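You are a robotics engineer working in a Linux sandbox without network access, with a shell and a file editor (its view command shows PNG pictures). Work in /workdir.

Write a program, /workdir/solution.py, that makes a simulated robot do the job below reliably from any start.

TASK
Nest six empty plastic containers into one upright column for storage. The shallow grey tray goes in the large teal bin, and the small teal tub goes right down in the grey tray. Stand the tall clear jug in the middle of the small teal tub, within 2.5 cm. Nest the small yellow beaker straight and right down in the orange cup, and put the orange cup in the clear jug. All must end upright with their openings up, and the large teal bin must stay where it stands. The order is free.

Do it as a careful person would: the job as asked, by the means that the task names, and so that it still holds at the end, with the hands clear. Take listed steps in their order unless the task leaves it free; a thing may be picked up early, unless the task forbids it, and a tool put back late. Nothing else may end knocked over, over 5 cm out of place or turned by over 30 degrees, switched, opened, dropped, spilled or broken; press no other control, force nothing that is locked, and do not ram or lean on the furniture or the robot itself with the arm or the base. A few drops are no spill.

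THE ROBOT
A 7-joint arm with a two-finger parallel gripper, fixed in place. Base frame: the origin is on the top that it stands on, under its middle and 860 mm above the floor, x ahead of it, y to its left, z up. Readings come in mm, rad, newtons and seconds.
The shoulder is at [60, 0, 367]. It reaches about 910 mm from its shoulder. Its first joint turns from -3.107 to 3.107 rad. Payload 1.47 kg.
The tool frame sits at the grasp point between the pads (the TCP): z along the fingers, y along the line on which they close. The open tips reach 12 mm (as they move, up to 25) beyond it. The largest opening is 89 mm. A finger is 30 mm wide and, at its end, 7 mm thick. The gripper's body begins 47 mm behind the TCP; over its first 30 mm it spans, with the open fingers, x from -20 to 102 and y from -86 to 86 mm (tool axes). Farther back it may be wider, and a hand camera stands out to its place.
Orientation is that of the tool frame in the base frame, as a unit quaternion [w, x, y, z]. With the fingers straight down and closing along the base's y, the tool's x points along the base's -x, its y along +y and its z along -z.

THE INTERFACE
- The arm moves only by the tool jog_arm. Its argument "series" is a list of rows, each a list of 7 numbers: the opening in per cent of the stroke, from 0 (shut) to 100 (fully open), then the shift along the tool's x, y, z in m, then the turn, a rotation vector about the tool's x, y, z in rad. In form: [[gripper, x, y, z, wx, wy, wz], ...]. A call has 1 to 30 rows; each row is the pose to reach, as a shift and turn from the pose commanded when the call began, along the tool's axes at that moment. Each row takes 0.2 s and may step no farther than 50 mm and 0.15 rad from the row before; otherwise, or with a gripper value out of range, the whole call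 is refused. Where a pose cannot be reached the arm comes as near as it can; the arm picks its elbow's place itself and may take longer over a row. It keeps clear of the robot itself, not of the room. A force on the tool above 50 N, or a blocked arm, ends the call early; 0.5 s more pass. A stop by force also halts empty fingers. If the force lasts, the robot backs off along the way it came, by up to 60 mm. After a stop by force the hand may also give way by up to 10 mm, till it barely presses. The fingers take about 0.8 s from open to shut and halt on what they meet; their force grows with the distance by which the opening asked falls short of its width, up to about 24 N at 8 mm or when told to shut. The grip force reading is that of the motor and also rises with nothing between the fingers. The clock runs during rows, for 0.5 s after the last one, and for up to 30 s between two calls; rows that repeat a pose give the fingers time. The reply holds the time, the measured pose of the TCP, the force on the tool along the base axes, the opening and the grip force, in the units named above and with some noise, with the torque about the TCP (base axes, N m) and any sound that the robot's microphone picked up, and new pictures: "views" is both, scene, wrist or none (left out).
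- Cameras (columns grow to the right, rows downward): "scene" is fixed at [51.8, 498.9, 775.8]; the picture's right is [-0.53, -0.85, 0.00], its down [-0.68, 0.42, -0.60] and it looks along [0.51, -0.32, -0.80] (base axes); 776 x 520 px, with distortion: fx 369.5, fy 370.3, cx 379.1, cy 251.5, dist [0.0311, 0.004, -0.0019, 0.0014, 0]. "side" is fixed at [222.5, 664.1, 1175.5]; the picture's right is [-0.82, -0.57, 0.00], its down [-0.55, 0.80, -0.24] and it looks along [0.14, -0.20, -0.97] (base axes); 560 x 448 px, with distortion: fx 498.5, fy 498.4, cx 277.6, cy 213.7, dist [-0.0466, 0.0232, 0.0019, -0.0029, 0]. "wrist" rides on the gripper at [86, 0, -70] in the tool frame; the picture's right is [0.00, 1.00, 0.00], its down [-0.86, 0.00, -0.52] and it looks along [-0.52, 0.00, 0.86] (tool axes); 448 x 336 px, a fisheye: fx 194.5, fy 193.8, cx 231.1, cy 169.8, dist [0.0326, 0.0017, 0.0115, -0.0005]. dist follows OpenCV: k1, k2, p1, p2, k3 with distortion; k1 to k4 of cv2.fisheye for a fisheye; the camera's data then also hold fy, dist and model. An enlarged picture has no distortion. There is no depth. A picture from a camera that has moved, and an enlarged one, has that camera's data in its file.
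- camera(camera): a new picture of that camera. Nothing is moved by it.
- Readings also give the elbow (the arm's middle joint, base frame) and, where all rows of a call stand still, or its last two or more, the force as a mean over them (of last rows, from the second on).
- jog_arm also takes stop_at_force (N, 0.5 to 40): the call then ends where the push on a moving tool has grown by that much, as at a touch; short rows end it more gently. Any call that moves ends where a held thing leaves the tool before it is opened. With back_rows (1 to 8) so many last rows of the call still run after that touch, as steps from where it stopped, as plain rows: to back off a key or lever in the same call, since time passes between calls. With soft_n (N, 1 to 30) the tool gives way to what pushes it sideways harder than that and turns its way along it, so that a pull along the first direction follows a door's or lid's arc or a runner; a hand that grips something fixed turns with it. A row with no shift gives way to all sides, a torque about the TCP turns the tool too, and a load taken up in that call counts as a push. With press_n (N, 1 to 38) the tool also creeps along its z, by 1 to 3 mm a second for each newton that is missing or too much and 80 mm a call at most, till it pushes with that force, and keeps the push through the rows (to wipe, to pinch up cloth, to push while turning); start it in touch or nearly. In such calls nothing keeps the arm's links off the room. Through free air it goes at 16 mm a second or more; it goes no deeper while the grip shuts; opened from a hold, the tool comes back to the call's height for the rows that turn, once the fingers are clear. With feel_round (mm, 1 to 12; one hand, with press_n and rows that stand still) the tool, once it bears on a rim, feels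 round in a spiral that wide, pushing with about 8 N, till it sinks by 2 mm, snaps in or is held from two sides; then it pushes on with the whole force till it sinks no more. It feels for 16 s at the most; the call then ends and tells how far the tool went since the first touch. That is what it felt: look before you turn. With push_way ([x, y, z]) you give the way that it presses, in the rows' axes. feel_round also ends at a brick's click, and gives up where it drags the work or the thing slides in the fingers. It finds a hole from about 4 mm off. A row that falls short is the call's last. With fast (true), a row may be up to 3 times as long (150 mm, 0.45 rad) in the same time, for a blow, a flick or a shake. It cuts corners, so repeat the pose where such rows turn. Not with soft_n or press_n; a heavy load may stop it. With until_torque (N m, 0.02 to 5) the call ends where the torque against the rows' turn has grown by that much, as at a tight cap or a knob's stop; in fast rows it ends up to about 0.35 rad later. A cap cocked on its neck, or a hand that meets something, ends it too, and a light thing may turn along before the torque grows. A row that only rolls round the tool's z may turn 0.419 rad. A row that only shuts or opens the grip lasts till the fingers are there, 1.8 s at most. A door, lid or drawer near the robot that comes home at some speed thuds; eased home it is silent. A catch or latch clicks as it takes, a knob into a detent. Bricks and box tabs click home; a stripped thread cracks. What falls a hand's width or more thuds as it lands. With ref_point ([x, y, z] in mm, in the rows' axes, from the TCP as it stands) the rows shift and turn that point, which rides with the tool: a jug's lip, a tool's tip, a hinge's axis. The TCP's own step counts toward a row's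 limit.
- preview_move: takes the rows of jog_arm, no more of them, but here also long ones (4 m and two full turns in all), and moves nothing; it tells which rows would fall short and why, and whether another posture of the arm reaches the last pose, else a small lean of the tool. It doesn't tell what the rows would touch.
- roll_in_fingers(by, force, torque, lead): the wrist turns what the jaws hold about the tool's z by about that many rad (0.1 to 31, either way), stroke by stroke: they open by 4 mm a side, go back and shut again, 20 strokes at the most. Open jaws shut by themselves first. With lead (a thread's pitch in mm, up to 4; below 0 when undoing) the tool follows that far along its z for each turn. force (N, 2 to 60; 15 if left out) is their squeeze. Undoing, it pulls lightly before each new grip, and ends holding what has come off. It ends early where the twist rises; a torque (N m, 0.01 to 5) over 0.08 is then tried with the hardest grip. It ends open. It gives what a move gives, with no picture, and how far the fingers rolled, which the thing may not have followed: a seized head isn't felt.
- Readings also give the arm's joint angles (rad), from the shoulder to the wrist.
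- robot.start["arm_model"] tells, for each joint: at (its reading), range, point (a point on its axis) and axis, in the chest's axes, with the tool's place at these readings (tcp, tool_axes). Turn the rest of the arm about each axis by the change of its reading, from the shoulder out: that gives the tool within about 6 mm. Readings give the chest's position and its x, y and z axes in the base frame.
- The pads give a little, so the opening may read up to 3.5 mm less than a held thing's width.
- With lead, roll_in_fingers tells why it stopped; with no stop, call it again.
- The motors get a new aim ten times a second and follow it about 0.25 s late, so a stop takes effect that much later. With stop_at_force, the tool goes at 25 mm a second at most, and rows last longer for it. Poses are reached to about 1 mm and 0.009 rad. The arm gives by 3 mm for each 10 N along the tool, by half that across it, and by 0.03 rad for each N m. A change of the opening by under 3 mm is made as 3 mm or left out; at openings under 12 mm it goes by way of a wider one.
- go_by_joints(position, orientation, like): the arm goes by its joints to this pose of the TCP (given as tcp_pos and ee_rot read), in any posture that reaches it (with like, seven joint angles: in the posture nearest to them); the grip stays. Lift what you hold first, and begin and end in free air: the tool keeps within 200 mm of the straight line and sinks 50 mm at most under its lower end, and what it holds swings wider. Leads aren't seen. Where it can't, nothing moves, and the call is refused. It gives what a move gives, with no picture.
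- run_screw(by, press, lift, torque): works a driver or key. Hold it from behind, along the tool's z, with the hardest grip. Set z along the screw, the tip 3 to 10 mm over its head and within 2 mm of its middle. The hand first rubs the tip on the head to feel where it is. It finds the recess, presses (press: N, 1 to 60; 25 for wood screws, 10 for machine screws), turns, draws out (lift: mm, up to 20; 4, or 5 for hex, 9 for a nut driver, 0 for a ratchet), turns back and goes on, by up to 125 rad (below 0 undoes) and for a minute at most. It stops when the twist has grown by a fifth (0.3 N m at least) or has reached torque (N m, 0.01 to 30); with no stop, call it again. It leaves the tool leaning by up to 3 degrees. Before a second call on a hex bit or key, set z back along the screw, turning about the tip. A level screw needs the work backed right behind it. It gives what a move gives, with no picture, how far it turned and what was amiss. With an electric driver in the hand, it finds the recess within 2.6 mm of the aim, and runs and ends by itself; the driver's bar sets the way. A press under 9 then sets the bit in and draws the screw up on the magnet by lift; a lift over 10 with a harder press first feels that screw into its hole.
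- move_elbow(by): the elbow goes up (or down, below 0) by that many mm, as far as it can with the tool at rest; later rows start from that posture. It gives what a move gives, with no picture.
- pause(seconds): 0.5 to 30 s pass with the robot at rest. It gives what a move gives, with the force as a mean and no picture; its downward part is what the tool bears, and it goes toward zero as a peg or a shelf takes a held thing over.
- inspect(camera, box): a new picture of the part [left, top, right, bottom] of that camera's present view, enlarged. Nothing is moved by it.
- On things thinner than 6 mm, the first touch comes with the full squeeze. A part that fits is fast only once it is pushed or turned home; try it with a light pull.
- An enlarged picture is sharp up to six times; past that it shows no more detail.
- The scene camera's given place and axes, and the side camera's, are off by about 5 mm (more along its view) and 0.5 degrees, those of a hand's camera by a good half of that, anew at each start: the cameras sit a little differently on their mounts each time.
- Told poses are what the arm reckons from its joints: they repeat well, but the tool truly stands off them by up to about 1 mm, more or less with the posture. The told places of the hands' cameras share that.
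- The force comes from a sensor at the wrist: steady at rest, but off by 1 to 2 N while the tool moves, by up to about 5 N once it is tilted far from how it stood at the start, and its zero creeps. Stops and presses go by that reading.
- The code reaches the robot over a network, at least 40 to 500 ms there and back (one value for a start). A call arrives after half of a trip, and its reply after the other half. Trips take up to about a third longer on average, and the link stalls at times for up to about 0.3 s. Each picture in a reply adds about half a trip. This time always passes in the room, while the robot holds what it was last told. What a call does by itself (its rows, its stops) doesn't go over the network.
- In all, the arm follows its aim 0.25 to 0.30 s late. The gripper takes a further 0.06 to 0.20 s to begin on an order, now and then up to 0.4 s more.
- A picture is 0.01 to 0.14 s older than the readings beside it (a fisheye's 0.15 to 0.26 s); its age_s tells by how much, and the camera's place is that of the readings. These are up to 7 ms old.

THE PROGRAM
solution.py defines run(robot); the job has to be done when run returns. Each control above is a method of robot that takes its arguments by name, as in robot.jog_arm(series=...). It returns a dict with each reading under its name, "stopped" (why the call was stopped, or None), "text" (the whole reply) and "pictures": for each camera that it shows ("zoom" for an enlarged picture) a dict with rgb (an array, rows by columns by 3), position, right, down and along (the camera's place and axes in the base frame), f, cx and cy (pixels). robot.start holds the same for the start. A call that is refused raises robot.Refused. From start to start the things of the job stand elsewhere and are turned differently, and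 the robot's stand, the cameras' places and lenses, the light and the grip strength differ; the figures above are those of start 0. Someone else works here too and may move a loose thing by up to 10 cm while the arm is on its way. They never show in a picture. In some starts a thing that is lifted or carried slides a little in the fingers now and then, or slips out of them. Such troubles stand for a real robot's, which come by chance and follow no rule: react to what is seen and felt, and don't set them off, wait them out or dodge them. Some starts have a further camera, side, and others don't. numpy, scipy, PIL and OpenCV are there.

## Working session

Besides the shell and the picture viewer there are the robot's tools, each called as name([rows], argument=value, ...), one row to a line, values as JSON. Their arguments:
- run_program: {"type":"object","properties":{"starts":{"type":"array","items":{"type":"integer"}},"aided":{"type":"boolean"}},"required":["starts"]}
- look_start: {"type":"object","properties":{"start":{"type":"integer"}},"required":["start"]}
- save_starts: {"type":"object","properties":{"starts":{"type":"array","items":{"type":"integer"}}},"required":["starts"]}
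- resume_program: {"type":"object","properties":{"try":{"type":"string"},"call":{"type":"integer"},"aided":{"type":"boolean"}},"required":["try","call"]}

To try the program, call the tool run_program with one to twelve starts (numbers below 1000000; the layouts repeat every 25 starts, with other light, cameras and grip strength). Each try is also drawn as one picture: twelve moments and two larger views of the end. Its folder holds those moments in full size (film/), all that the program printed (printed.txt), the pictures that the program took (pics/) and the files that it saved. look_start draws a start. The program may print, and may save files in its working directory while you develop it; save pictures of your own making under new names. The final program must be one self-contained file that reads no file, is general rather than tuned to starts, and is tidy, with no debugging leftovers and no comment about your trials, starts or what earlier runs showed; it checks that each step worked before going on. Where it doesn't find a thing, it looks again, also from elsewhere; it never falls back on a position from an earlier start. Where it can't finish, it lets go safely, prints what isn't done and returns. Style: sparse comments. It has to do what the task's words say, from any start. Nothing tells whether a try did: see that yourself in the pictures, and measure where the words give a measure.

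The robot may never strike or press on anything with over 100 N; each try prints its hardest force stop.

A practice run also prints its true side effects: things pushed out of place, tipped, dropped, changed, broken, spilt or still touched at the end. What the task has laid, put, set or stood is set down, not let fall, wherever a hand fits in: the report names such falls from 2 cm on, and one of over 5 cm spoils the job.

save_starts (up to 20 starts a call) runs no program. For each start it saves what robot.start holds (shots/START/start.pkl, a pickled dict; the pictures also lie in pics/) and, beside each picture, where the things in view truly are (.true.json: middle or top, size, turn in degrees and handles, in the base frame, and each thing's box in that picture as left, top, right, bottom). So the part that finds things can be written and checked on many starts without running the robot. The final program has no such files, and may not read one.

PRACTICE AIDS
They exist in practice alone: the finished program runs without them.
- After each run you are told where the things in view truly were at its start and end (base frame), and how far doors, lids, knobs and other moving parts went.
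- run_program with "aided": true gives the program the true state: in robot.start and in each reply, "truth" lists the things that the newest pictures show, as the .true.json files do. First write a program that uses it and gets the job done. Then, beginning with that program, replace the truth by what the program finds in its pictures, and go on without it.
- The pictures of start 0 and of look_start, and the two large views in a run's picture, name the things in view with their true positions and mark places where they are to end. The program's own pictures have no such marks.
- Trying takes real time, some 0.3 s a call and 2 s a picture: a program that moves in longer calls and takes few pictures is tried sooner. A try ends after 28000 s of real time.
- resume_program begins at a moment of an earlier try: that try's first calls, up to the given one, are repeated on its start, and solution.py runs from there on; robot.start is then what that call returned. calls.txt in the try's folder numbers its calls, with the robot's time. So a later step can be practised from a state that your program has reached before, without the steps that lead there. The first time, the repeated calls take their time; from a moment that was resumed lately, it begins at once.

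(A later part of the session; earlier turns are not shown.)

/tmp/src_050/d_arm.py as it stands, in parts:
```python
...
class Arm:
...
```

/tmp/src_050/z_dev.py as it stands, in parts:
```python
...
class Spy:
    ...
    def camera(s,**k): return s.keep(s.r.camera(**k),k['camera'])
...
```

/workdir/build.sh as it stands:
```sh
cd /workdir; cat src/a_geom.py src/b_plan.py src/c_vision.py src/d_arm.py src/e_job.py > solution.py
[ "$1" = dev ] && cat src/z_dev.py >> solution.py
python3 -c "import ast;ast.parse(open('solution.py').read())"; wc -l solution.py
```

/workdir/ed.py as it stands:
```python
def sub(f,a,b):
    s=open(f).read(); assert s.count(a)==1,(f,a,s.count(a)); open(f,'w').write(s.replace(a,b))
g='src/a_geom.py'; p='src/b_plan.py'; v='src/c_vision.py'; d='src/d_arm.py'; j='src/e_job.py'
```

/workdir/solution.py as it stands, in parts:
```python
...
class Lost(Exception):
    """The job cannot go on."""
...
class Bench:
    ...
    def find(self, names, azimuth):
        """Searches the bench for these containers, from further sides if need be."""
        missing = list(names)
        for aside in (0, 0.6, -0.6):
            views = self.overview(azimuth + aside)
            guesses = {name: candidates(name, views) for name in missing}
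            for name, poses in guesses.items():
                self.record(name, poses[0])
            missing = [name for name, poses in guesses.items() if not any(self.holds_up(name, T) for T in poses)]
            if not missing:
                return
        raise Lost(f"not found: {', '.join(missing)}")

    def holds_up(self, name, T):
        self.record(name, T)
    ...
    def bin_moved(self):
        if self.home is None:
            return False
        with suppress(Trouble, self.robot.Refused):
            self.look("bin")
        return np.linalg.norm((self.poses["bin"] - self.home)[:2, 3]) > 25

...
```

run_program(starts=[1059,1061,1062,1063,1064,1065,1066,1067,1068,1069,1070,1071], aided=false)

```text
start 1059: the program ran to its end; ended at 259 s after 146 calls; force stops 0; side effects: none; picture: runs/051_start1059/film.png
truly, at the start (base frame, mm): lotion tray middle [915.0, -47.0, 20.0], turned -54.0 degrees; room caddy middle [750.0, 200.0, 30.0], turned 180.0 degrees; capsule tub middle [650.0, -68.0, 30.0], turned -38.0 degrees; litre jug middle [470.0, 60.0, 75.0], turned 180.0 degrees; small beaker middle [274.0, -26.0, 35.0], turned 5.0 degrees; measuring cup middle [476.0, -114.0, 40.0], turned -80.0 degrees; face cloth middle [338.0, 227.0, 3.0], its own corners [[431.0, 337.0, 3.0], [234.0, 322.0, 3.0], [248.0, 124.0, 3.0], [445.0, 139.0, 3.0]], 100% lying open; open wax tin middle [530.0, 230.0, 7.0], turned 180.0 degrees; snap stud middle [179.0, 354.0, 7.0], turned 3.0 degrees
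truly, at the end (base frame, mm): lotion tray middle [736.0, 197.0, 24.0], turned 0.0 degrees; room caddy middle [750.0, 200.0, 30.0], turned 180.0 degrees; capsule tub middle [735.0, 197.0, 38.0], turned 0.0 degrees; litre jug middle [735.0, 197.0, 87.0], turned -150.0 degrees; small beaker middle [728.0, 206.0, 55.0], turned 46.0 degrees; measuring cup middle [728.0, 206.0, 56.0], turned -26.0 degrees
truly, parts that move: table scale tare button slides from 0 (shut) to 2 (open) mm: -0 at the start, -0 to -0 on the way, -0 at the end

start 1061: the program ran to its end; ended at 269 s after 145 calls; force stops 0; side effects: none; picture: runs/051_start1061/film.png
truly, at the start (base frame, mm): lotion tray middle [542.0, -618.0, 20.0], turned 1.0 degrees; room caddy middle [636.0, -354.0, 30.0], turned 135.0 degrees; capsule tub middle [373.0, -441.0, 30.0], turned -54.0 degrees; litre jug middle [402.0, -252.0, 75.0], turned -57.0 degrees; small beaker middle [202.0, -134.0, 35.0], turned 43.0 degrees; measuring cup middle [173.0, -320.0, 40.0], turned 4.0 degrees; face cloth middle [365.0, -43.0, 3.0], its own corners [[508.0, -31.0, 3.0], [358.0, 98.0, 3.0], [228.0, -53.0, 3.0], [378.0, -181.0, 3.0]], 100% lying open; table scale tare button middle [579.0, 35.0, 19.0], slid to -0.0 (shut 0.0, open 2.0); snap stud middle [341.0, 159.0, 7.0], turned -42.0 degrees; snap stud middle [364.0, 182.0, 7.0], turned -41.0 degrees
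truly, at the end (base frame, mm): lotion tray middle [640.0, -354.0, 24.0], turned -45.0 degrees; room caddy middle [636.0, -354.0, 30.0], turned 135.0 degrees; capsule tub middle [641.0, -353.0, 38.0], turned -45.0 degrees; litre jug middle [641.0, -355.0, 87.0], turned -48.0 degrees; small beaker middle [644.0, -348.0, 55.0], turned 43.0 degrees; measuring cup middle [644.0, -348.0, 56.0], turned 44.0 degrees
truly, parts that move: table scale tare button slides from 0 (shut) to 2 (open) mm: -0 at the start, -0 to -0 on the way, -0 at the end

start 1062: the program ran to its end; ended at 264 s after 146 calls; force stops 0; side effects: none; picture: runs/051_start1062/film.png
truly, at the start (base frame, mm): lotion tray middle [916.0, -76.0, 20.0], turned -171.0 degrees; room caddy middle [700.0, 200.0, 30.0], turned 180.0 degrees; capsule tub middle [600.0, -75.0, 30.0], turned 142.0 degrees; litre jug middle [465.0, 97.0, 75.0], turned 2.0 degrees; small beaker middle [273.0, 78.0, 35.0], turned 61.0 degrees; measuring cup middle [401.0, -122.0, 40.0], turned 169.0 degrees
truly, at the end (base frame, mm): lotion tray middle [702.0, 200.0, 24.0], turned -180.0 degrees; room caddy middle [700.0, 200.0, 30.0], turned 180.0 degrees; capsule tub middle [702.0, 200.0, 38.0], turned -180.0 degrees; litre jug middle [703.0, 198.0, 87.0], turned 18.0 degrees; small beaker middle [702.0, 208.0, 55.0], turned 72.0 degrees; measuring cup middle [702.0, 207.0, 56.0], turned -148.0 degrees
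truly, parts that move: table scale tare button slides from 0 (shut) to 2 (open) mm: -0 at the start, -0 to -0 on the way, -0 at the end

start 1063: the program ran to its end; ended at 280 s after 144 calls; force stops 0; side effects: none; picture: runs/051_start1063/film.png
truly, at the start (base frame, mm): lotion tray middle [914.0, -57.0, 20.0], turned -132.0 degrees; room caddy middle [700.0, 200.0, 30.0], turned 180.0 degrees; capsule tub middle [587.0, -4.0, 30.0], turned 92.0 degrees; litre jug middle [429.0, 45.0, 75.0], turned 87.0 degrees; small beaker middle [287.0, 14.0, 35.0], turned 73.0 degrees; measuring cup middle [383.0, -111.0, 40.0], turned 173.0 degrees
truly, at the end (base frame, mm): lotion tray middle [699.0, 202.0, 24.0], turned 180.0 degrees; room caddy middle [700.0, 200.0, 30.0], turned 180.0 degrees; capsule tub middle [697.0, 200.0, 38.0], turned 0.0 degrees; litre jug middle [696.0, 198.0, 87.0], turned 103.0 degrees; small beaker middle [700.0, 190.0, 55.0], turned 128.0 degrees; measuring cup middle [700.0, 190.0, 56.0], turned -132.0 degrees
truly, parts that move: table scale tare button slides from 0 (shut) to 2 (open) mm: -0 at the start, -0 to -0 on the way, -0 at the end

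start 1064: the program ran to its end; ended at 288 s after 144 calls; force stops 0; side effects: none; picture: runs/051_start1064/film.png
truly, at the start (base frame, mm): lotion tray middle [905.0, -61.0, 20.0], turned -48.0 degrees; room caddy middle [700.0, 200.0, 30.0], turned 180.0 degrees; capsule tub middle [572.0, -86.0, 30.0], turned -87.0 degrees; litre jug middle [420.0, 60.0, 75.0], turned 180.0 degrees; small beaker middle [271.0, 39.0, 35.0], turned -172.0 degrees; measuring cup middle [412.0, -122.0, 40.0], turned -177.0 degrees
truly, at the end (base frame, mm): lotion tray middle [704.0, 201.0, 24.0], turned 0.0 degrees; room caddy middle [700.0, 200.0, 30.0], turned 180.0 degrees; capsule tub middle [705.0, 201.0, 38.0], turned 0.0 degrees; litre jug middle [706.0, 203.0, 87.0], turned -165.0 degrees; small beaker middle [701.0, 212.0, 55.0], turned -165.0 degrees; measuring cup middle [701.0, 212.0, 56.0], turned -128.0 degrees
truly, parts that move: table scale tare button slides from 0 (shut) to 2 (open) mm: -0 at the start, -0 to -0 on the way, -0 at the end

start 1065: the program ran to its end; ended at 265 s after 144 calls; force stops 0; side effects: none; picture: runs/051_start1065/film.png
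truly, at the start (base frame, mm): lotion tray middle [679.0, 557.0, 20.0], turned -134.0 degrees; room caddy middle [389.0, 672.0, 30.0], turned -135.0 degrees; capsule tub middle [523.0, 407.0, 30.0], turned -135.0 degrees; litre jug middle [290.0, 375.0, 75.0], turned -135.0 degrees; small beaker middle [230.0, 276.0, 35.0], turned -124.0 degrees; measuring cup middle [403.0, 310.0, 40.0], turned -102.0 degrees
truly, at the end (base frame, mm): lotion tray middle [374.0, 638.0, 24.0], turned -135.0 degrees; room caddy middle [389.0, 672.0, 30.0], turned -135.0 degrees; capsule tub middle [375.0, 638.0, 38.0], turned -135.0 degrees; litre jug middle [374.0, 638.0, 87.0], turned -106.0 degrees; small beaker middle [381.0, 641.0, 55.0], turned -96.0 degrees; measuring cup middle [382.0, 641.0, 56.0], turned -60.0 degrees
truly, parts that move: table scale tare button slides from 0 (shut) to 2 (open) mm: -0 at the start, -0 to -0 on the way, -0 at the end

start 1066: the program ran to its end; ended at 255 s after 144 calls; force stops 0; side effects: none; picture: runs/051_start1066/film.png
truly, at the start (base frame, mm): lotion tray middle [559.0, -648.0, 20.0], turned -133.0 degrees; room caddy middle [641.0, -388.0, 30.0], turned -37.0 degrees; capsule tub middle [371.0, -484.0, 30.0], turned -37.0 degrees; litre jug middle [339.0, -255.0, 75.0], turned 135.0 degrees; small beaker middle [93.0, -198.0, 35.0], turned -129.0 degrees; measuring cup middle [236.0, -387.0, 40.0], turned 171.0 degrees
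truly, at the end (base frame, mm): lotion tray middle [633.0, -366.0, 24.0], turned -37.0 degrees; room caddy middle [641.0, -388.0, 30.0], turned -37.0 degrees; capsule tub middle [634.0, -366.0, 38.0], turned -37.0 degrees; litre jug middle [635.0, -364.0, 87.0], turned 158.0 degrees; small beaker middle [636.0, -370.0, 55.0], turned -57.0 degrees; measuring cup middle [636.0, -370.0, 56.0], turned -128.0 degrees
truly, parts that move: table scale tare button slides from 0 (shut) to 2 (open) mm: -0 at the start, -0 to -0 on the way, -0 at the end

start 1067: the program ran to its end; ended at 253 s after 144 calls; force stops 0; side effects: none; picture: runs/051_start1067/film.png
truly, at the start (base frame, mm): lotion tray middle [641.0, 624.0, 20.0], turned 55.0 degrees; room caddy middle [389.0, 672.0, 30.0], turned -135.0 degrees; capsule tub middle [478.0, 460.0, 30.0], turned -44.0 degrees; litre jug middle [290.0, 375.0, 75.0], turned -135.0 degrees; small beaker middle [248.0, 169.0, 35.0], turned 151.0 degrees; measuring cup middle [367.0, 264.0, 40.0], turned -52.0 degrees
truly, at the end (base frame, mm): lotion tray middle [373.0, 638.0, 24.0], turned 45.0 degrees; room caddy middle [389.0, 672.0, 30.0], turned -135.0 degrees; capsule tub middle [373.0, 639.0, 38.0], turned -135.0 degrees; litre jug middle [374.0, 638.0, 87.0], turned -151.0 degrees; small beaker middle [384.0, 632.0, 55.0], turned -158.0 degrees; measuring cup middle [384.0, 632.0, 56.0], turned -37.0 degrees
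truly, parts that move: table scale tare button slides from 0 (shut) to 2 (open) mm: -0 at the start, -0 to -0 on the way, -0 at the end

start 1068: the program ran to its end; ended at 300 s after 144 calls; force stops 0; side effects: none; picture: runs/051_start1068/film.png
truly, at the start (base frame, mm): lotion tray middle [901.0, -50.0, 20.0], turned -149.0 degrees; room caddy middle [700.0, 200.0, 30.0], turned 180.0 degrees; capsule tub middle [629.0, -65.0, 30.0], turned -2.0 degrees; litre jug middle [420.0, 60.0, 75.0], turned 180.0 degrees; small beaker middle [276.0, -19.0, 35.0], turned -7.0 degrees; measuring cup middle [402.0, -53.0, 40.0], turned -60.0 degrees
truly, at the end (base frame, mm): lotion tray middle [699.0, 202.0, 24.0], turned -180.0 degrees; room caddy middle [700.0, 200.0, 30.0], turned 180.0 degrees; capsule tub middle [698.0, 204.0, 38.0], turned 0.0 degrees; litre jug middle [699.0, 201.0, 87.0], turned -165.0 degrees; small beaker middle [703.0, 199.0, 55.0], turned -15.0 degrees; measuring cup middle [703.0, 199.0, 56.0], turned -22.0 degrees
truly, parts that move: table scale tare button slides from 0 (shut) to 2 (open) mm: -0 at the start, -0 to -0 on the way, -0 at the end

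start 1069: the program ran to its end; ended at 382 s after 207 calls; force stops 0; side effects: none; picture: runs/051_start1069/film.png
truly, at the start (base frame, mm): lotion tray middle [864.0, -58.0, 20.0], turned 112.0 degrees; room caddy middle [700.0, 200.0, 30.0], turned 180.0 degrees; capsule tub middle [637.0, -48.0, 30.0], turned 104.0 degrees; litre jug middle [388.0, 41.0, 75.0], turned -14.0 degrees; small beaker middle [269.0, -34.0, 35.0], turned 171.0 degrees; measuring cup middle [482.0, -90.0, 40.0], turned 138.0 degrees; table scale tare button middle [385.0, 434.0, 19.0], slid to -0.0 (shut 0.0, open 2.0); open wax tin middle [480.0, 230.0, 7.0], turned 180.0 degrees; face cloth middle [288.0, 227.0, 3.0], its own corners [[381.0, 337.0, 3.0], [184.0, 322.0, 3.0], [198.0, 124.0, 3.0], [395.0, 139.0, 3.0]], 100% lying open; table scale middle [330.0, 520.0, 9.0], turned 0.0 degrees
truly, at the end (base frame, mm): lotion tray middle [702.0, 201.0, 24.0], turned -180.0 degrees; room caddy middle [700.0, 200.0, 30.0], turned 180.0 degrees; capsule tub middle [701.0, 201.0, 38.0], turned -180.0 degrees; litre jug middle [701.0, 203.0, 87.0], turned 1.0 degrees; small beaker middle [699.0, 209.0, 55.0], turned -175.0 degrees; measuring cup middle [698.0, 209.0, 56.0], turned 147.0 degrees
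truly, parts that move: table scale tare button slides from 0 (shut) to 2 (open) mm: -0 at the start, -0 to -0 on the way, -0 at the end
Trying again: the cup is not below the fingers.
Trying again: the cup is not below the fingers.
Trying again: the tub is not below the fingers.

start 1070: the program ran to its end; ended at 276 s after 156 calls; force stops 0; side effects: none; picture: runs/051_start1070/film.png
truly, at the start (base frame, mm): lotion tray middle [896.0, -64.0, 20.0], turned 121.0 degrees; room caddy middle [750.0, 200.0, 30.0], turned 180.0 degrees; capsule tub middle [642.0, -24.0, 30.0], turned -154.0 degrees; litre jug middle [470.0, 60.0, 75.0], turned 180.0 degrees; small beaker middle [251.0, 1.0, 35.0], turned -73.0 degrees; measuring cup middle [449.0, -51.0, 40.0], turned -75.0 degrees
truly, at the end (base frame, mm): lotion tray middle [738.0, 198.0, 24.0], turned -180.0 degrees; room caddy middle [750.0, 200.0, 30.0], turned 180.0 degrees; capsule tub middle [932.0, -1304.0, -830.0], turned -129.0 degrees; litre jug middle [470.0, 60.0, 75.0], turned 180.0 degrees; small beaker middle [470.0, 52.0, 43.0], turned -98.0 degrees; measuring cup middle [469.0, 52.0, 44.0], turned -62.0 degrees
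truly, parts that move: table scale tare button slides from 0 (shut) to 2 (open) mm: -0 at the start, -0 to -0 on the way, -0 at the end
Trying again: the load slipped out of the fingers.
Stopped: not found: tub.
Not done: the jug is not seated in the tub.

start 1071: the program ran to its end; ended at 268 s after 145 calls; force stops 0; side effects: none; picture: runs/051_start1071/film.png
truly, at the start (base frame, mm): lotion tray middle [624.0, 543.0, 20.0], turned -46.0 degrees; room caddy middle [404.0, 691.0, 30.0], turned -141.0 degrees; capsule tub middle [442.0, 425.0, 30.0], turned 56.0 degrees; litre jug middle [287.0, 318.0, 75.0], turned 159.0 degrees; small beaker middle [243.0, 163.0, 35.0], turned 165.0 degrees; measuring cup middle [395.0, 233.0, 40.0], turned 159.0 degrees; face cloth middle [43.0, 365.0, 3.0], its own corners [[31.0, 508.0, 3.0], [-98.0, 358.0, 3.0], [52.0, 228.0, 3.0], [181.0, 378.0, 3.0]], 100% lying open; open wax tin middle [177.0, 502.0, 7.0], turned -135.0 degrees
truly, at the end (base frame, mm): lotion tray middle [396.0, 684.0, 24.0], turned 39.0 degrees; room caddy middle [404.0, 691.0, 30.0], turned -141.0 degrees; capsule tub middle [396.0, 686.0, 38.0], turned -140.0 degrees; litre jug middle [394.0, 687.0, 87.0], turned -157.0 degrees; small beaker middle [401.0, 688.0, 55.0], turned -152.0 degrees; measuring cup middle [401.0, 688.0, 56.0], turned -141.0 degrees
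truly, parts that move: table scale tare button slides from 0 (shut) to 2 (open) mm: -0 at the start, -0 to -0 on the way, -0 at the end
```

View /workdir/runs/051_start1070/film.png

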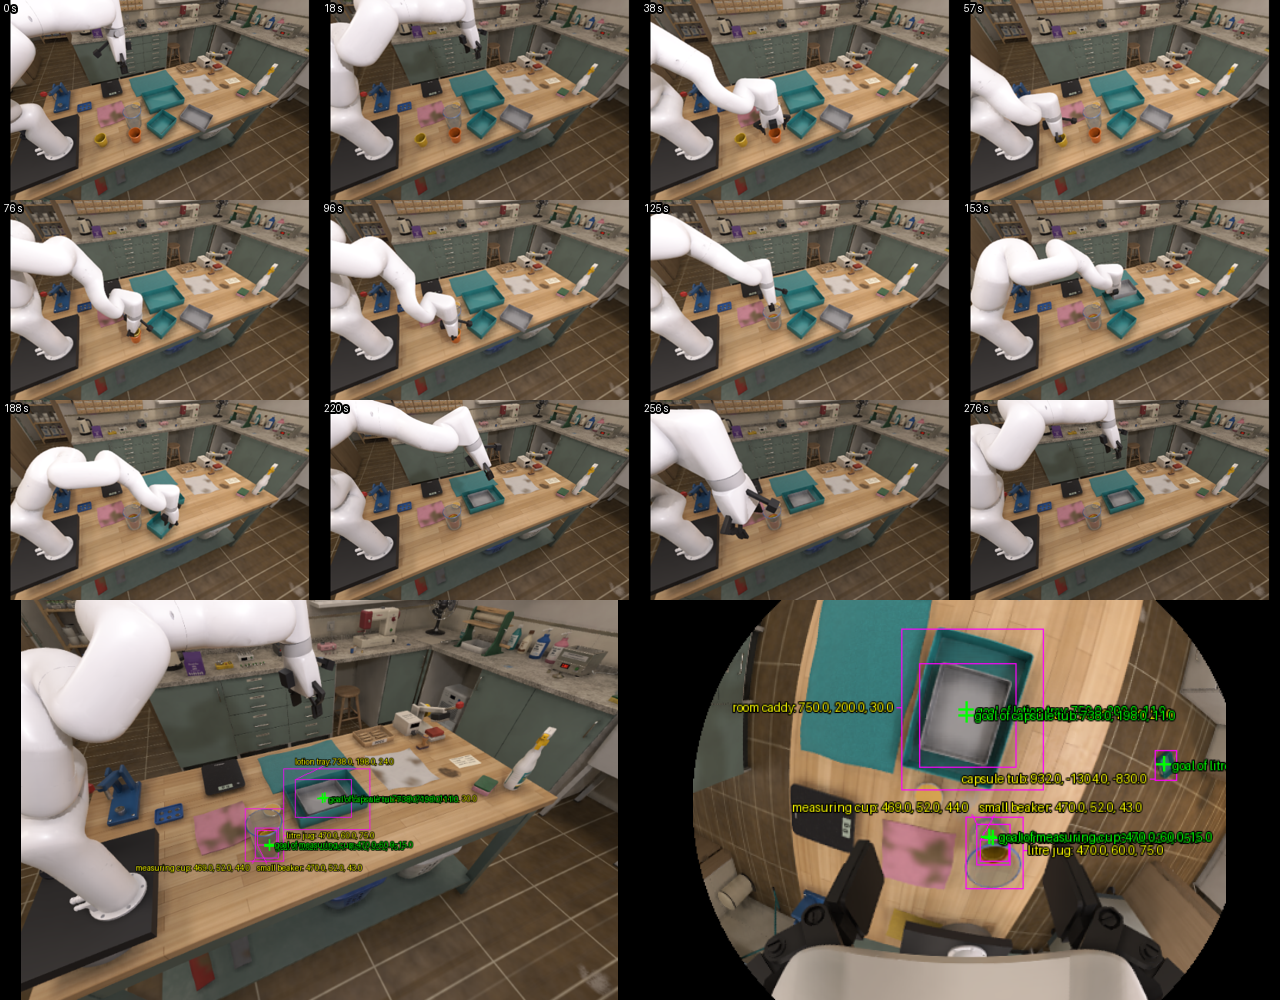

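```bash
cd /workdir && ls runs/051_start1070 runs/051_start1070/film && ls runs/051_start1070/pics | grep png | tr '\n' ' ' && cut -c1-220 runs/051_start1070/calls.txt | sed -n 92,125p; cat res.sh show.sh src/z_dev.py
```

```text
runs/051_start1070:
calls.txt
film
film.png
pics
printed.txt
solution.py

runs/051_start1070/film:
00_0s.png
01_18s.png
02_38s.png
03_57s.png
04_76s.png
05_96s.png
06_125s.png
07_153s.png
08_188s.png
09_220s.png
10_256s.png
11_276s.png
000_scene.png 000_side.png 000_wrist.png 004_wrist.png 006_wrist.png 007_scene.png 008_side.png 011_zoom.png 013_zoom.png 016_zoom.png 018_zoom.png 021_zoom.png 023_zoom.png 025_zoom.png 028_zoom.png 031_zoom.png 033_zoom.png 036_zoom.png 038_zoom.png 041_wrist.png 047_wrist.png 050_wrist.png 052_wrist.png 062_zoom.png 064_zoom.png 067_zoom.png 069_wrist.png 076_wrist.png 079_wrist.png 089_zoom.png 091_zoom.png 094_zoom.png 096_wrist.png 102_wrist.png 105_wrist.png 107_wrist.png 117_zoom.png 119_zoom.png 121_zoom.png 123_zoom.png 126_wrist.png 131_wrist.png 138_zoom.png 141_zoom.png 144_wrist.png 146_wrist.png 147_scene.png 148_side.png 150_zoom.png 152_zoom.png 154_zoom.png 158_wrist.png 160_wrist.png 161_scene.png 162_side.png 164_zoom.png 166_zoom.png 168_zoom.png 172_wrist.png 174_wrist.png 175_scene.png 176_side.png 178_zoom.png 180_zoom.png 182_zoom.png 185_zoom.png 92 168.7 s jog_arm
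93 172.9 s jog_arm
94 173.0 s inspect
95 174.9 s jog_arm
96 175.0 s inspect
97 178.2 s jog_arm
98 178.2 s inspect
99 181.1 s jog_arm
100 181.2 s inspect
101 187.9 s jog_arm
102 187.9 s camera
103 189.8 s jog_arm
104 191.8 s jog_arm
105 193.2 s jog_arm
106 194.9 s jog_arm
107 195.1 s camera
108 197.6 s jog_arm
109 199.1 s jog_arm
110 203.1 s jog_arm
111 204.1 s go_by_joints
112 206.9 s jog_arm
113 207.1 s inspect
114 211.3 s jog_arm
115 211.4 s inspect
116 215.9 s jog_arm
117 216.8 s go_by_joints
118 216.9 s camera
119 219.4 s jog_arm
120 219.4 s camera
121 219.6 s camera
122 219.7 s camera
123 222.9 s jog_arm
124 223.0 s inspect
125 226.1 s jog_arm
# short result per run folder
for d in runs/$1_start*; do echo "== $d $(grep -c . $d/say.txt) $(grep DROPPED $d/say.txt | cut -c1-70) | $(grep -c 'stand_up beaker' $d/say.txt) standups | $(grep END $d/say.txt | cut -c1-50)"; grep "RAISED in nest\|RAISED in find\|Traceback\|Error" $d/say.txt | cut -c1-130 | head -${2:-6}; done
cut -c1-170 runs/$1/say.txt | sed 's/  */ /g' | grep -v " look \| square_up\|> \[-\?0\.\|as much as was asked\|RAISED in nest\|line_up\|release\|-> goal\|-> (\[\| pick "


import pickle, traceback, sys, time
TRUE={'bin':'room caddy','tray':'lotion tray','tub':'capsule tub','jug':'litre jug','cup':'measuring cup','beaker':'small beaker'}
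def wrist_distance(T): return posture(T)[0]
LOG=[]; ST={'job':None,'truth':{},'depth':0,'last':None}
def say(*a):
    j=ST['job']; print('%4.0f'%(j.arm.reading['time'] if j else 0),*a,file=open('say.txt','a'))
def brief(T): return '%s y%.0f t%.1f'%(np.round(T[:3,3],1),heading(T)/DEG,slant(T)/DEG)
def tru(n):
    t=ST['truth'].get(TRUE[n]); return ' TRUE %s y%d t%d'%(t['centre'],t['yaw'],t['tilt']) if t else ''
class Spy:
    def __init__(s,r):
        s.r=r; s.start=dict(r.start); s.Refused=r.Refused
        if 'wrist' not in (s.start.get('pictures') or {}): s.start['pictures']={c:r.camera(camera=c)['pictures'][c] for c in ('scene','wrist')}
    def keep(s,o,cam):
        for t in o.get('truth') or []:
            if 'size' in t: ST['truth'][t['name']]=t
        c=list(o['pictures'].values())[0]; j=ST['job']; f=sys._getframe(3)
        tag=f.f_code.co_name+' '+str(f.f_locals.get('name',''))
        LOG.append(dict(tag=tag,cam=cam,meta={k:v for k,v in c.items() if k!='rgb'},png=cv2.imencode('.png',c['rgb'])[1],truth=o.get('truth'),tool=j.arm.pose,width=j.arm.width,poses=dict(j.poses),load=dict(j.bench.load),mount=j.bench.mount,time=j.arm.reading['time']))
        return o
    def camera(s,**k): return s.keep(s.r.camera(**k),k['camera'])
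    def inspect(s,**k): return s.keep(s.r.inspect(**k),k['camera'])
    def jog_arm(s,**k):
        o=s.r.jog_arm(**k)
        if o['stopped']: say('   stop:',o['stopped'][:90],o['tcp_pos'],o['wrist_force'],o['gripper_width'],o.get('sound') or '')
        return o
    def __getattr__(s,k): return getattr(s.r,k)
_fit=Fit.__init__
def fit_init(s,name,T,*a):
    _fit(s,name,T,*a); f=sys._getframe(1)
    while f.f_code.co_name in('fit','<genexpr>','<listcomp>','measure'): f=f.f_back
    P=s.pose@shift(z=SHAPES[name].height/2)
    if f.f_code.co_name=='hover' and name!=f.f_locals['name'] and (s.support>.4 or s.count<80): return
    say('  fit #%d %s %s s%.2f n%d'%(len(LOG)-1,f.f_code.co_name,name,s.support,s.count),np.round(s.change,1),brief(P),tru(name))
Fit.__init__=fit_init
def trace(cls,m,after=None):
    g=getattr(cls,m)
    def w(s,*a,**k):
        say(m,*[x for x in a if isinstance(x,(str,list)) and len(x)<9])
        try: r=g(s,*a,**k)
        except Exception as e: say('  RAISED in',m,repr(e)); raise
        if after: say('  ->',after(s,r,*a))
        return r
    setattr(cls,m,w)
trace(Arm,'square_up',lambda s,r:np.round(s.reading['joint angles'],1)); trace(Job,'nest'); trace(Job,'recover'); trace(Job,'stand_up'); trace(Job,'make_room'); trace(Job,'rake_out'); trace(Bench,'review'); trace(Bench,'find'); trace(Bench,'spot')
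trace(Bench,'calibrate',lambda s,r:(np.round(s.mount[:3,3],1),np.round(rotvec(s.mount)/DEG,2)))
trace(Job,'hover',lambda s,_,*a:(lambda g:'grip cost %.1f roll %.0f slant %.0f/%.0f wd %.0f hold %s'%(g.cost,roll(g.tool)/DEG,slant(g.tool@FINGERS_DOWN)/DEG,slant(g.hold@FINGERS_DOWN)/DEG,wrist_distance(g.tool),np.round(g.hold[:3,3])))(s.grip))
trace(Job,'pick',lambda s,r,*a:(s.arm.width,s.arm.reading['wrist_force']))
trace(Job,'line_up',lambda s,r,*a:'goal %s wd %.0f'%(np.round(r[:3,3],1),wrist_distance(r)))
trace(Job,'release',lambda s,r,*a:(s.arm.reading['tcp_pos'],s.arm.reading['wrist_force']))
_follow=Arm.follow
def follow(s,legs,*a):
    try: _follow(s,legs,*a)
    except Short:
        say('   SHORT',np.round(apart(legs[-1][-1],s.pose),2),np.round(s.reading['joint angles'],2),'wd %.0f'%posture(s.pose)[0],s.reading['text'].split('elbow')[-1][:200].replace('\n',' | ')); raise
Arm.follow=follow
_Job=Job.__init__
def job_init(s,r): _Job(s,r); ST['job']=s
Job.__init__=job_init
_run=run
def run(robot):
    t0=time.process_time()
    try: _run(Spy(robot))
    except Exception: traceback.print_exc(file=sys.stdout); say(traceback.format_exc())
    finally:
        j=ST['job']; say('END cpu %.0f'%(time.process_time()-t0),j.unfinished(),{n:brief(T) for n,T in j.poses.items()}); pickle.dump(LOG,open('log.pkl','wb'))
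```

```bash
cd /workdir && python3 - <<'E'
import cv2,numpy as np
r='runs/051_start1070/'
ims=[cv2.imread(r+'pics/'+n) for n in ('126_wrist.png','131_wrist.png')]
top=np.hstack([cv2.resize(i,None,fx=1.5,fy=1.5) for i in ims])
f=cv2.imread(r+'film/08_188s.png'); f=cv2.resize(f,(top.shape[1],int(f.shape[0]*top.shape[1]/f.shape[1])))[250:750]
cv2.imwrite('v/a1070.png',np.vstack([top,f]))
E
cat > src/z_probe.py <<'E'


def run(robot):
    arm = Arm(robot)
    s = robot.start
    print({k: s[k] for k in s if k not in ('pictures', 'arm_model', 'truth', 'text')})
    print(s.get('text', '')[:1500])
    for k in range(4):
        o = robot.camera(camera='scene')
        print(o['time'], [(t['name'], t.get('centre'), t.get('tilt')) for t in o.get('truth') or [] if 'tub' in t['name']])
E
cat src/a_geom.py src/b_plan.py src/c_vision.py src/d_arm.py src/e_job.py src/z_probe.py > solution.py
```

```text
(no output)
```

View /workdir/v/a1070.png

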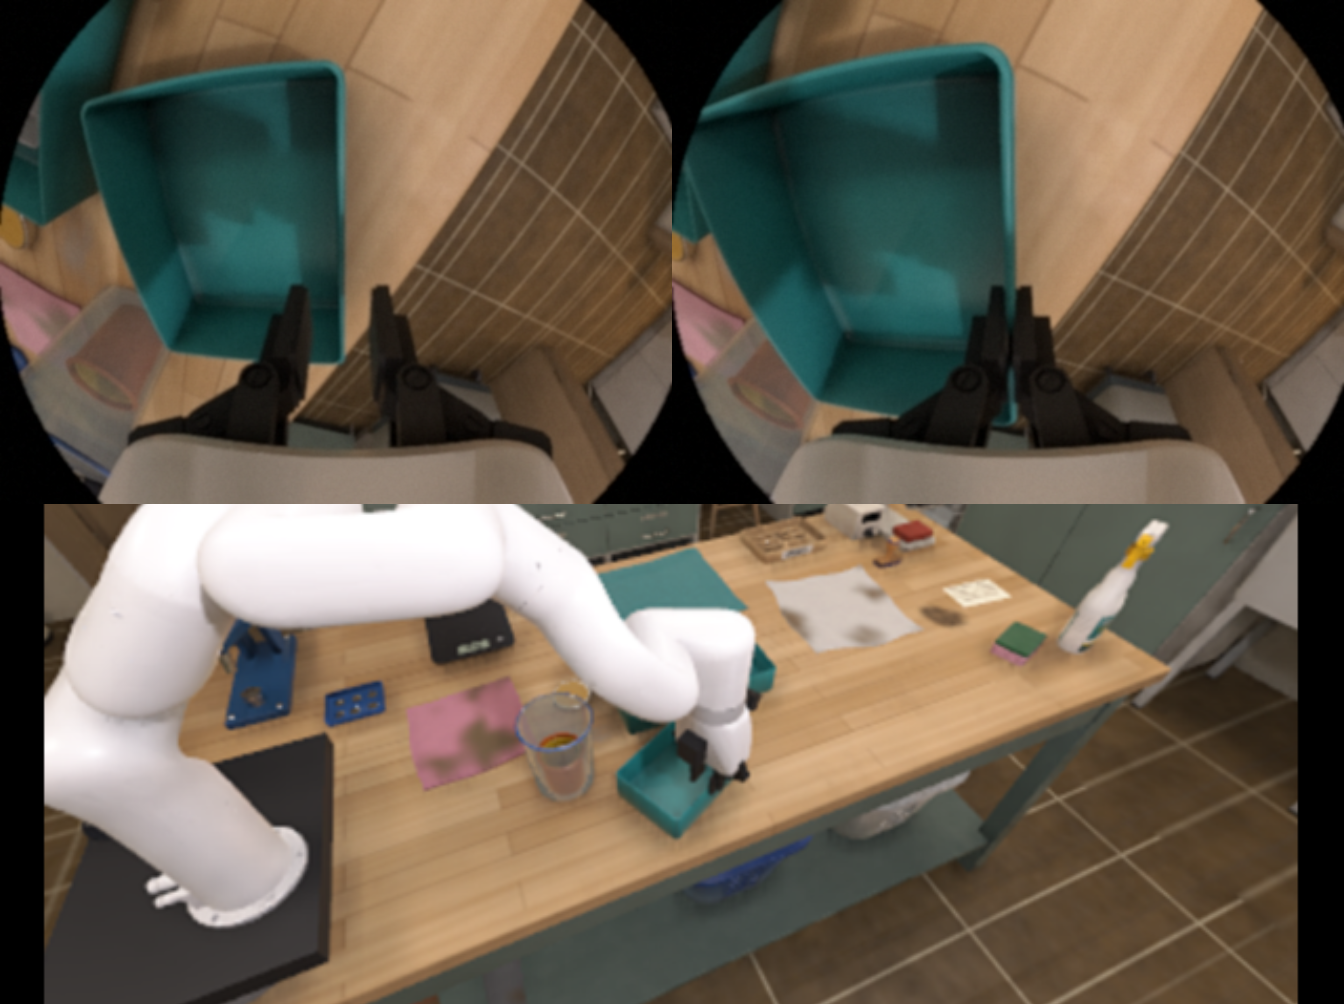

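resume_program(try="051_start1070", call=108, aided=true)

```text
start 1070: the program crashed; ended at 198 s after 1 calls; force stops 0; side effects: none; picture: runs/052_start1070/film.png
truly, at the start (base frame, mm): lotion tray middle [896.0, -64.0, 20.0], turned 121.0 degrees; room caddy middle [750.0, 200.0, 30.0], turned 180.0 degrees; capsule tub middle [642.0, -24.0, 30.0], turned -154.0 degrees; litre jug middle [470.0, 60.0, 75.0], turned 180.0 degrees; small beaker middle [251.0, 1.0, 35.0], turned -73.0 degrees; measuring cup middle [449.0, -51.0, 40.0], turned -75.0 degrees
truly, at the end (base frame, mm): lotion tray middle [738.0, 198.0, 24.0], turned -180.0 degrees; room caddy middle [750.0, 200.0, 30.0], turned 180.0 degrees; capsule tub middle [666.0, -286.0, -515.0], turned 166.0 degrees; litre jug middle [470.0, 60.0, 75.0], turned 180.0 degrees; small beaker middle [470.0, 52.0, 43.0], turned -98.0 degrees; measuring cup middle [469.0, 52.0, 44.0], turned -62.0 degrees; open wax tin middle [530.0, 230.0, 7.0], turned 180.0 degrees
truly, parts that move: table scale tare button slides from 0 (shut) to 2 (open) mm: -0 at the start, -0 to -0 on the way, -0 at the end
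{'stopped': 'stopped in row 8: the held thing left the tool; the commanded pose is now the measured one', 'time': 197.6, 'tcp_pos': [661.9, -74.9, 180.0], 'ee_rot': [0.001, 0.977, 0.214, 0.0], 'wrist_force': [-0.2, -0.1, 0.6], 'torque': [0.01, -0.03, -0.01], 'gripper_width': 0.0, 'grasp_force': 22.3, 'joint angles': [0.003, 0.623, -0.155, 1.614, 0.113, 0.913, -0.623], 'elbow': [272.9, -7.0, 574.9], "joints allow a turn about the tool's z of": [4.014, -2.967], 'chest position': [0.2, 0.0, 366.9], 'chest axes': [[1.0, 0.0, 0.0], [0.0, 1.0, 0.0], [0.0, 0.0, 1.0]], 'stopped in row 8': 'the held thing left the tool; the commanded pose is now the measured one'}
time: 197.6
tcp_pos: [661.9, -74.9, 180.0]
ee_rot: [0.001, 0.977, 0.214, 0.0]
wrist_force: [-0.2, -0.1, 0.6]
torque: [0.01, -0.03, -0.01]
gripper_width: 0.0
grasp_force: 22.3
joint angles: [0.003, 0.623, -0.155, 1.614, 0.113, 0.913, -0.623]
elbow: [272.9, -7.0, 574.9]
joints allow a turn about the tool's z of: [4.014, -2.967]
chest position: [0.2, 0.0, 366.9]
chest axes: [[1.0, 0.0, 0.0], [0.0, 1.0, 0.0], [0.0, 0.0, 1.0]]
stopped in row 8: the held thing left the tool; the commanded pose is now the measured one
Traceback (most recent call last):
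  File "solution.py", line 1455, in run
    print(o['time'], [(t['name'], t.get('centre'), t.get('tilt')) for t in o.get('truth') or [] if 'tub' in t['name']])
          ~^^^^^^^^
KeyError: 'time'
```

```bash
cd /workdir && sh build.sh && for f in $(grep -l "slipped" runs/*/printed.txt); do d=$(dirname $f); echo "$d | $(tr '\n' ' ' < $f | cut -c1-170)"; done | grep -v "^runs/0\(2[0-9]\|3[2-8]\|4[4-9]\)_start\([0-9]\|[0-9][0-9]\) " | tail -40; cat src/z_drop.py build_drop.sh
```

```text
1445 solution.py
runs/007_start6 | 24 beaker grip cost 7.0 roll -3 slant 21 wd 158 [ 7.  0. 79.] holdslant 21 31 shut 56.9 [-0.1, 0.3, 0.4] [-0.06, -0.03, 0.02] 33   inhand [ 0.2 -0.4 -0. ] 56.9 beaker [18
runs/008_start0 | 143 TROUBLE tub it slipped out of the fingers [515.5, 369.0, 88.4] 0.0 tub [482.0, 422.0, 30.0] y-135 t0 145    then tub [482.0, 422.0, 30.0] y-135 t0 
runs/008_start5 | 148 TROUBLE tub it slipped out of the fingers [481.9, 497.4, 154.2] 0.0 tub [503.0, 424.0, 30.0] y107 t0 150    then tub [503.0, 424.0, 30.0] y107 t0 
runs/010_start14 | Trying again: it slipped out of the fingers. Stopped: not found upright: beaker. Not done: the beaker is not seated in the cup. Not done: the cup is not seated in the jug
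runs/017_start14 | Trying again: the load slipped out of the fingers. Trying again: the beaker cannot be turned upright from this grip. Trying again: the beaker cannot be turned upright fro
runs/018_start14 | Trying again: the load slipped out of the fingers. Trying again: the load slipped out of the fingers. Trying again: there is no clear way. Trying again: there is no clear
runs/019_start61 | Trying again: the load slipped out of the fingers. Trying again: the load slipped out of the fingers. Trying again: the tray does not stay in line with the bin. Trying ag
runs/024_start201 | Trying again: the beaker is not below the fingers. Trying again: test drop. Trying again: the beaker cannot be turned upright from this grip. Trying again: the beaker can
runs/024_start203 | Trying again: test drop. Trying again: the load slipped out of the fingers. 
runs/025_start233 | Trying again: the tray is not below the fingers. Trying again: test drop. Trying again: the load slipped out of the fingers. 
runs/027_start253 | Trying again: test drop. Trying again: the load slipped out of the fingers. Trying again: the hand touched something above the beaker. Trying again: the hand does not get
runs/027_start256 | Trying again: test drop. Trying again: the load slipped out of the fingers. Trying again: the load slipped out of the fingers. 
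runs/031_start1002 | Trying again: the load slipped out of the fingers. 
runs/031_start1010 | Trying again: the load slipped out of the fingers. Trying again: there is no way to grip the beaker. Trying again: there is no way to grip the beaker. Trying again: there
runs/032_start1010 | Trying again: the load slipped out of the fingers. 
runs/036_start1010 | Trying again: the load slipped out of the fingers. 
runs/038_start302 | Trying again: test drop. Trying again: the load slipped out of the fingers. Trying again: the load slipped out of the fingers. 
runs/039_start1013 | Trying again: the load slipped out of the fingers. 
runs/039_start1023 | Trying again: the load slipped out of the fingers. 
runs/040_start233 | Trying again: the load slipped out of the fingers. 
runs/043_start1039 | Trying again: the load slipped out of the fingers. Stopped: not found: beaker. Not done: the beaker is not seated in the cup. Not done: the cup is not seated in the jug. 
runs/043_start1040 | Trying again: the beaker is not below the fingers. Trying again: the load slipped out of the fingers. 
runs/047_start1039 | Trying again: the load slipped out of the fingers. 
runs/051_start1070 | Trying again: the load slipped out of the fingers. Stopped: not found: tub. Not done: the jug is not seated in the tub. 

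DROP,KEEP=DROPSPEC
STEPS[:]=[s for s in STEPS if s[0] in KEEP]
_send=Arm.send
def send(s,poses,**o):
    j=ST['job']; f=sys._getframe(1); names=set()
    while f: names.add(f.f_code.co_name); f=f.f_back
    if s.holding and 'carry' in names and 'travel' in names and not ST.get('dropped') and next(iter(j.bench.load)) in DROP:
        rng=np.random.default_rng(int(abs(sum(s.robot.start['pictures']['scene']['position']))*100))
        name=next(iter(j.bench.load))
        if name==DROP[int(rng.integers(len(DROP)))]:
            ST['dropped']=1; k=int(rng.integers(4,min(10,max(5,min(len(poses),30)-2)))); part=poses[:k+2]; back=inv(s.aim); w=min(89,s.width+14)
            rows=[[0 if i<k-1 else 100*w/STROKE,*((back@T)[:3,3]/1000),*rotvec(back@T)] for i,T in enumerate(part)]
            s.reading=s.robot.jog_arm(series=np.array(rows).tolist()); s.aim=s.pose; s.holding=False
            say('DROPPED',name,k,len(poses),s.reading['tcp_pos']); raise Trouble('test drop')
    return _send(s,poses,**o)
Arm.send=send
cd /workdir; sh build.sh dev; sed "s/DROPSPEC/$1/" src/z_drop.py >> solution.py
```

```bash
cd /workdir && python3 - <<'E'
from ed import *
sub(j,"""                return
        raise Lost(f"not found: {', '.join(missing)}")
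""","""                return
        for name in missing:
            del self.poses[name]
        raise Lost(f"not found: {', '.join(missing)}")
""")
sub(j,"""        if self.home is None:
            return False
""","""        if self.home is None or "bin" not in self.poses:
            return False
""")
E
sh build.sh; diff /tmp/final_050.py solution.py; cp solution.py /tmp/final_053.py
```

```text
1447 solution.py
1083a1084,1085
>         for name in missing:
>             del self.poses[name]
1150c1152
<         if self.home is None:
---
>         if self.home is None or "bin" not in self.poses:
```

resume_program(try="051_start1070", call=118, aided=false)

```text
start 1070: the program ran to its end; ended at 297 s after 45 calls; force stops 0; side effects: capsule tub was dropped, not set down; capsule tub was let fall 9 cm into its place; picture: runs/053_start1070/film.png
truly, at the start (base frame, mm): lotion tray middle [896.0, -64.0, 20.0], turned 121.0 degrees; room caddy middle [750.0, 200.0, 30.0], turned 180.0 degrees; capsule tub middle [642.0, -24.0, 30.0], turned -154.0 degrees; litre jug middle [470.0, 60.0, 75.0], turned 180.0 degrees; small beaker middle [251.0, 1.0, 35.0], turned -73.0 degrees; measuring cup middle [449.0, -51.0, 40.0], turned -75.0 degrees
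truly, at the end (base frame, mm): lotion tray middle [739.0, 196.0, 24.0], turned -179.0 degrees; room caddy middle [750.0, 200.0, 30.0], turned 180.0 degrees; capsule tub middle [737.0, 200.0, 38.0], turned -178.0 degrees; litre jug middle [470.0, 60.0, 75.0], turned 180.0 degrees; small beaker middle [470.0, 52.0, 43.0], turned -98.0 degrees; measuring cup middle [469.0, 52.0, 44.0], turned -62.0 degrees; open wax tin middle [530.0, 230.0, 7.0], turned 180.0 degrees; hand towel middle [769.0, 470.0, 3.0], its own corners [[982.0, 620.0, 3.0], [561.0, 604.0, 3.0], [561.0, 328.0, 3.0], [982.0, 344.0, 3.0]], 100% lying open; table scale tare button middle [435.0, 434.0, 19.0], slid to -0.0 (shut 0.0, open 2.0); face cloth middle [338.0, 227.0, 3.0], its own corners [[431.0, 337.0, 3.0], [234.0, 322.0, 3.0], [248.0, 124.0, 3.0], [445.0, 139.0, 3.0]], 100% lying open
truly, parts that move: table scale tare button slides from 0 (shut) to 2 (open) mm: -0 at the start, -0 to -0 on the way, -0 at the end
Stopped: not found: tray.
Not done: the tray is not seated in the bin.
Not done: the tub is not seated in the tray.
Not done: the jug is not seated in the tub.
```

```bash
cd /workdir && sed -n '100,122p' runs/053_start1070/calls.txt | tr '\n' ';'; echo; sed -n '100,112p' runs/052_start1070/calls.txt | tr '\n' ';'; echo; ls runs/053_start1070/film runs/053_start1070/pics | grep png | tr '\n' ' '
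```

```text
100 181.2 s inspect;101 187.9 s jog_arm;102 187.9 s camera;103 189.8 s jog_arm;104 191.8 s jog_arm;105 193.2 s jog_arm;106 194.9 s jog_arm;107 195.1 s camera;108 199.5 s jog_arm;109 200.7 s jog_arm;110 202.9 s jog_arm;111 205.6 s go_by_joints;112 208.4 s jog_arm;113 208.6 s inspect;114 212.8 s jog_arm;115 212.9 s inspect;116 217.4 s jog_arm;117 218.3 s go_by_joints;118 218.4 s camera;119 221.8 s jog_arm;120 222.8 s go_by_joints;121 222.9 s camera;122 225.3 s jog_arm;
100 181.2 s inspect;101 187.9 s jog_arm;102 187.9 s camera;103 189.8 s jog_arm;104 191.8 s jog_arm;105 193.2 s jog_arm;106 194.9 s jog_arm;107 195.1 s camera;108 197.6 s jog_arm;109 197.7 s camera;
00_195s.png 01_206s.png 02_206s.png 03_217s.png 04_229s.png 05_244s.png 06_244s.png 07_259s.png 08_274s.png 09_289s.png 10_289s.png 11_297s.png 147_wrist.png 150_wrist.png 152_wrist.png 155_zoom.png 157_zoom.png 159_zoom.png 161_zoom.png 164_zoom.png 166_zoom.png 168_zoom.png 170_zoom.png 172_zoom.png 176_wrist.png 178_wrist.png 180_zoom.png 182_zoom.png 185_zoom.png 188_wrist.png 190_wrist.png 193_zoom.png 195_zoom.png 197_zoom.png 
```

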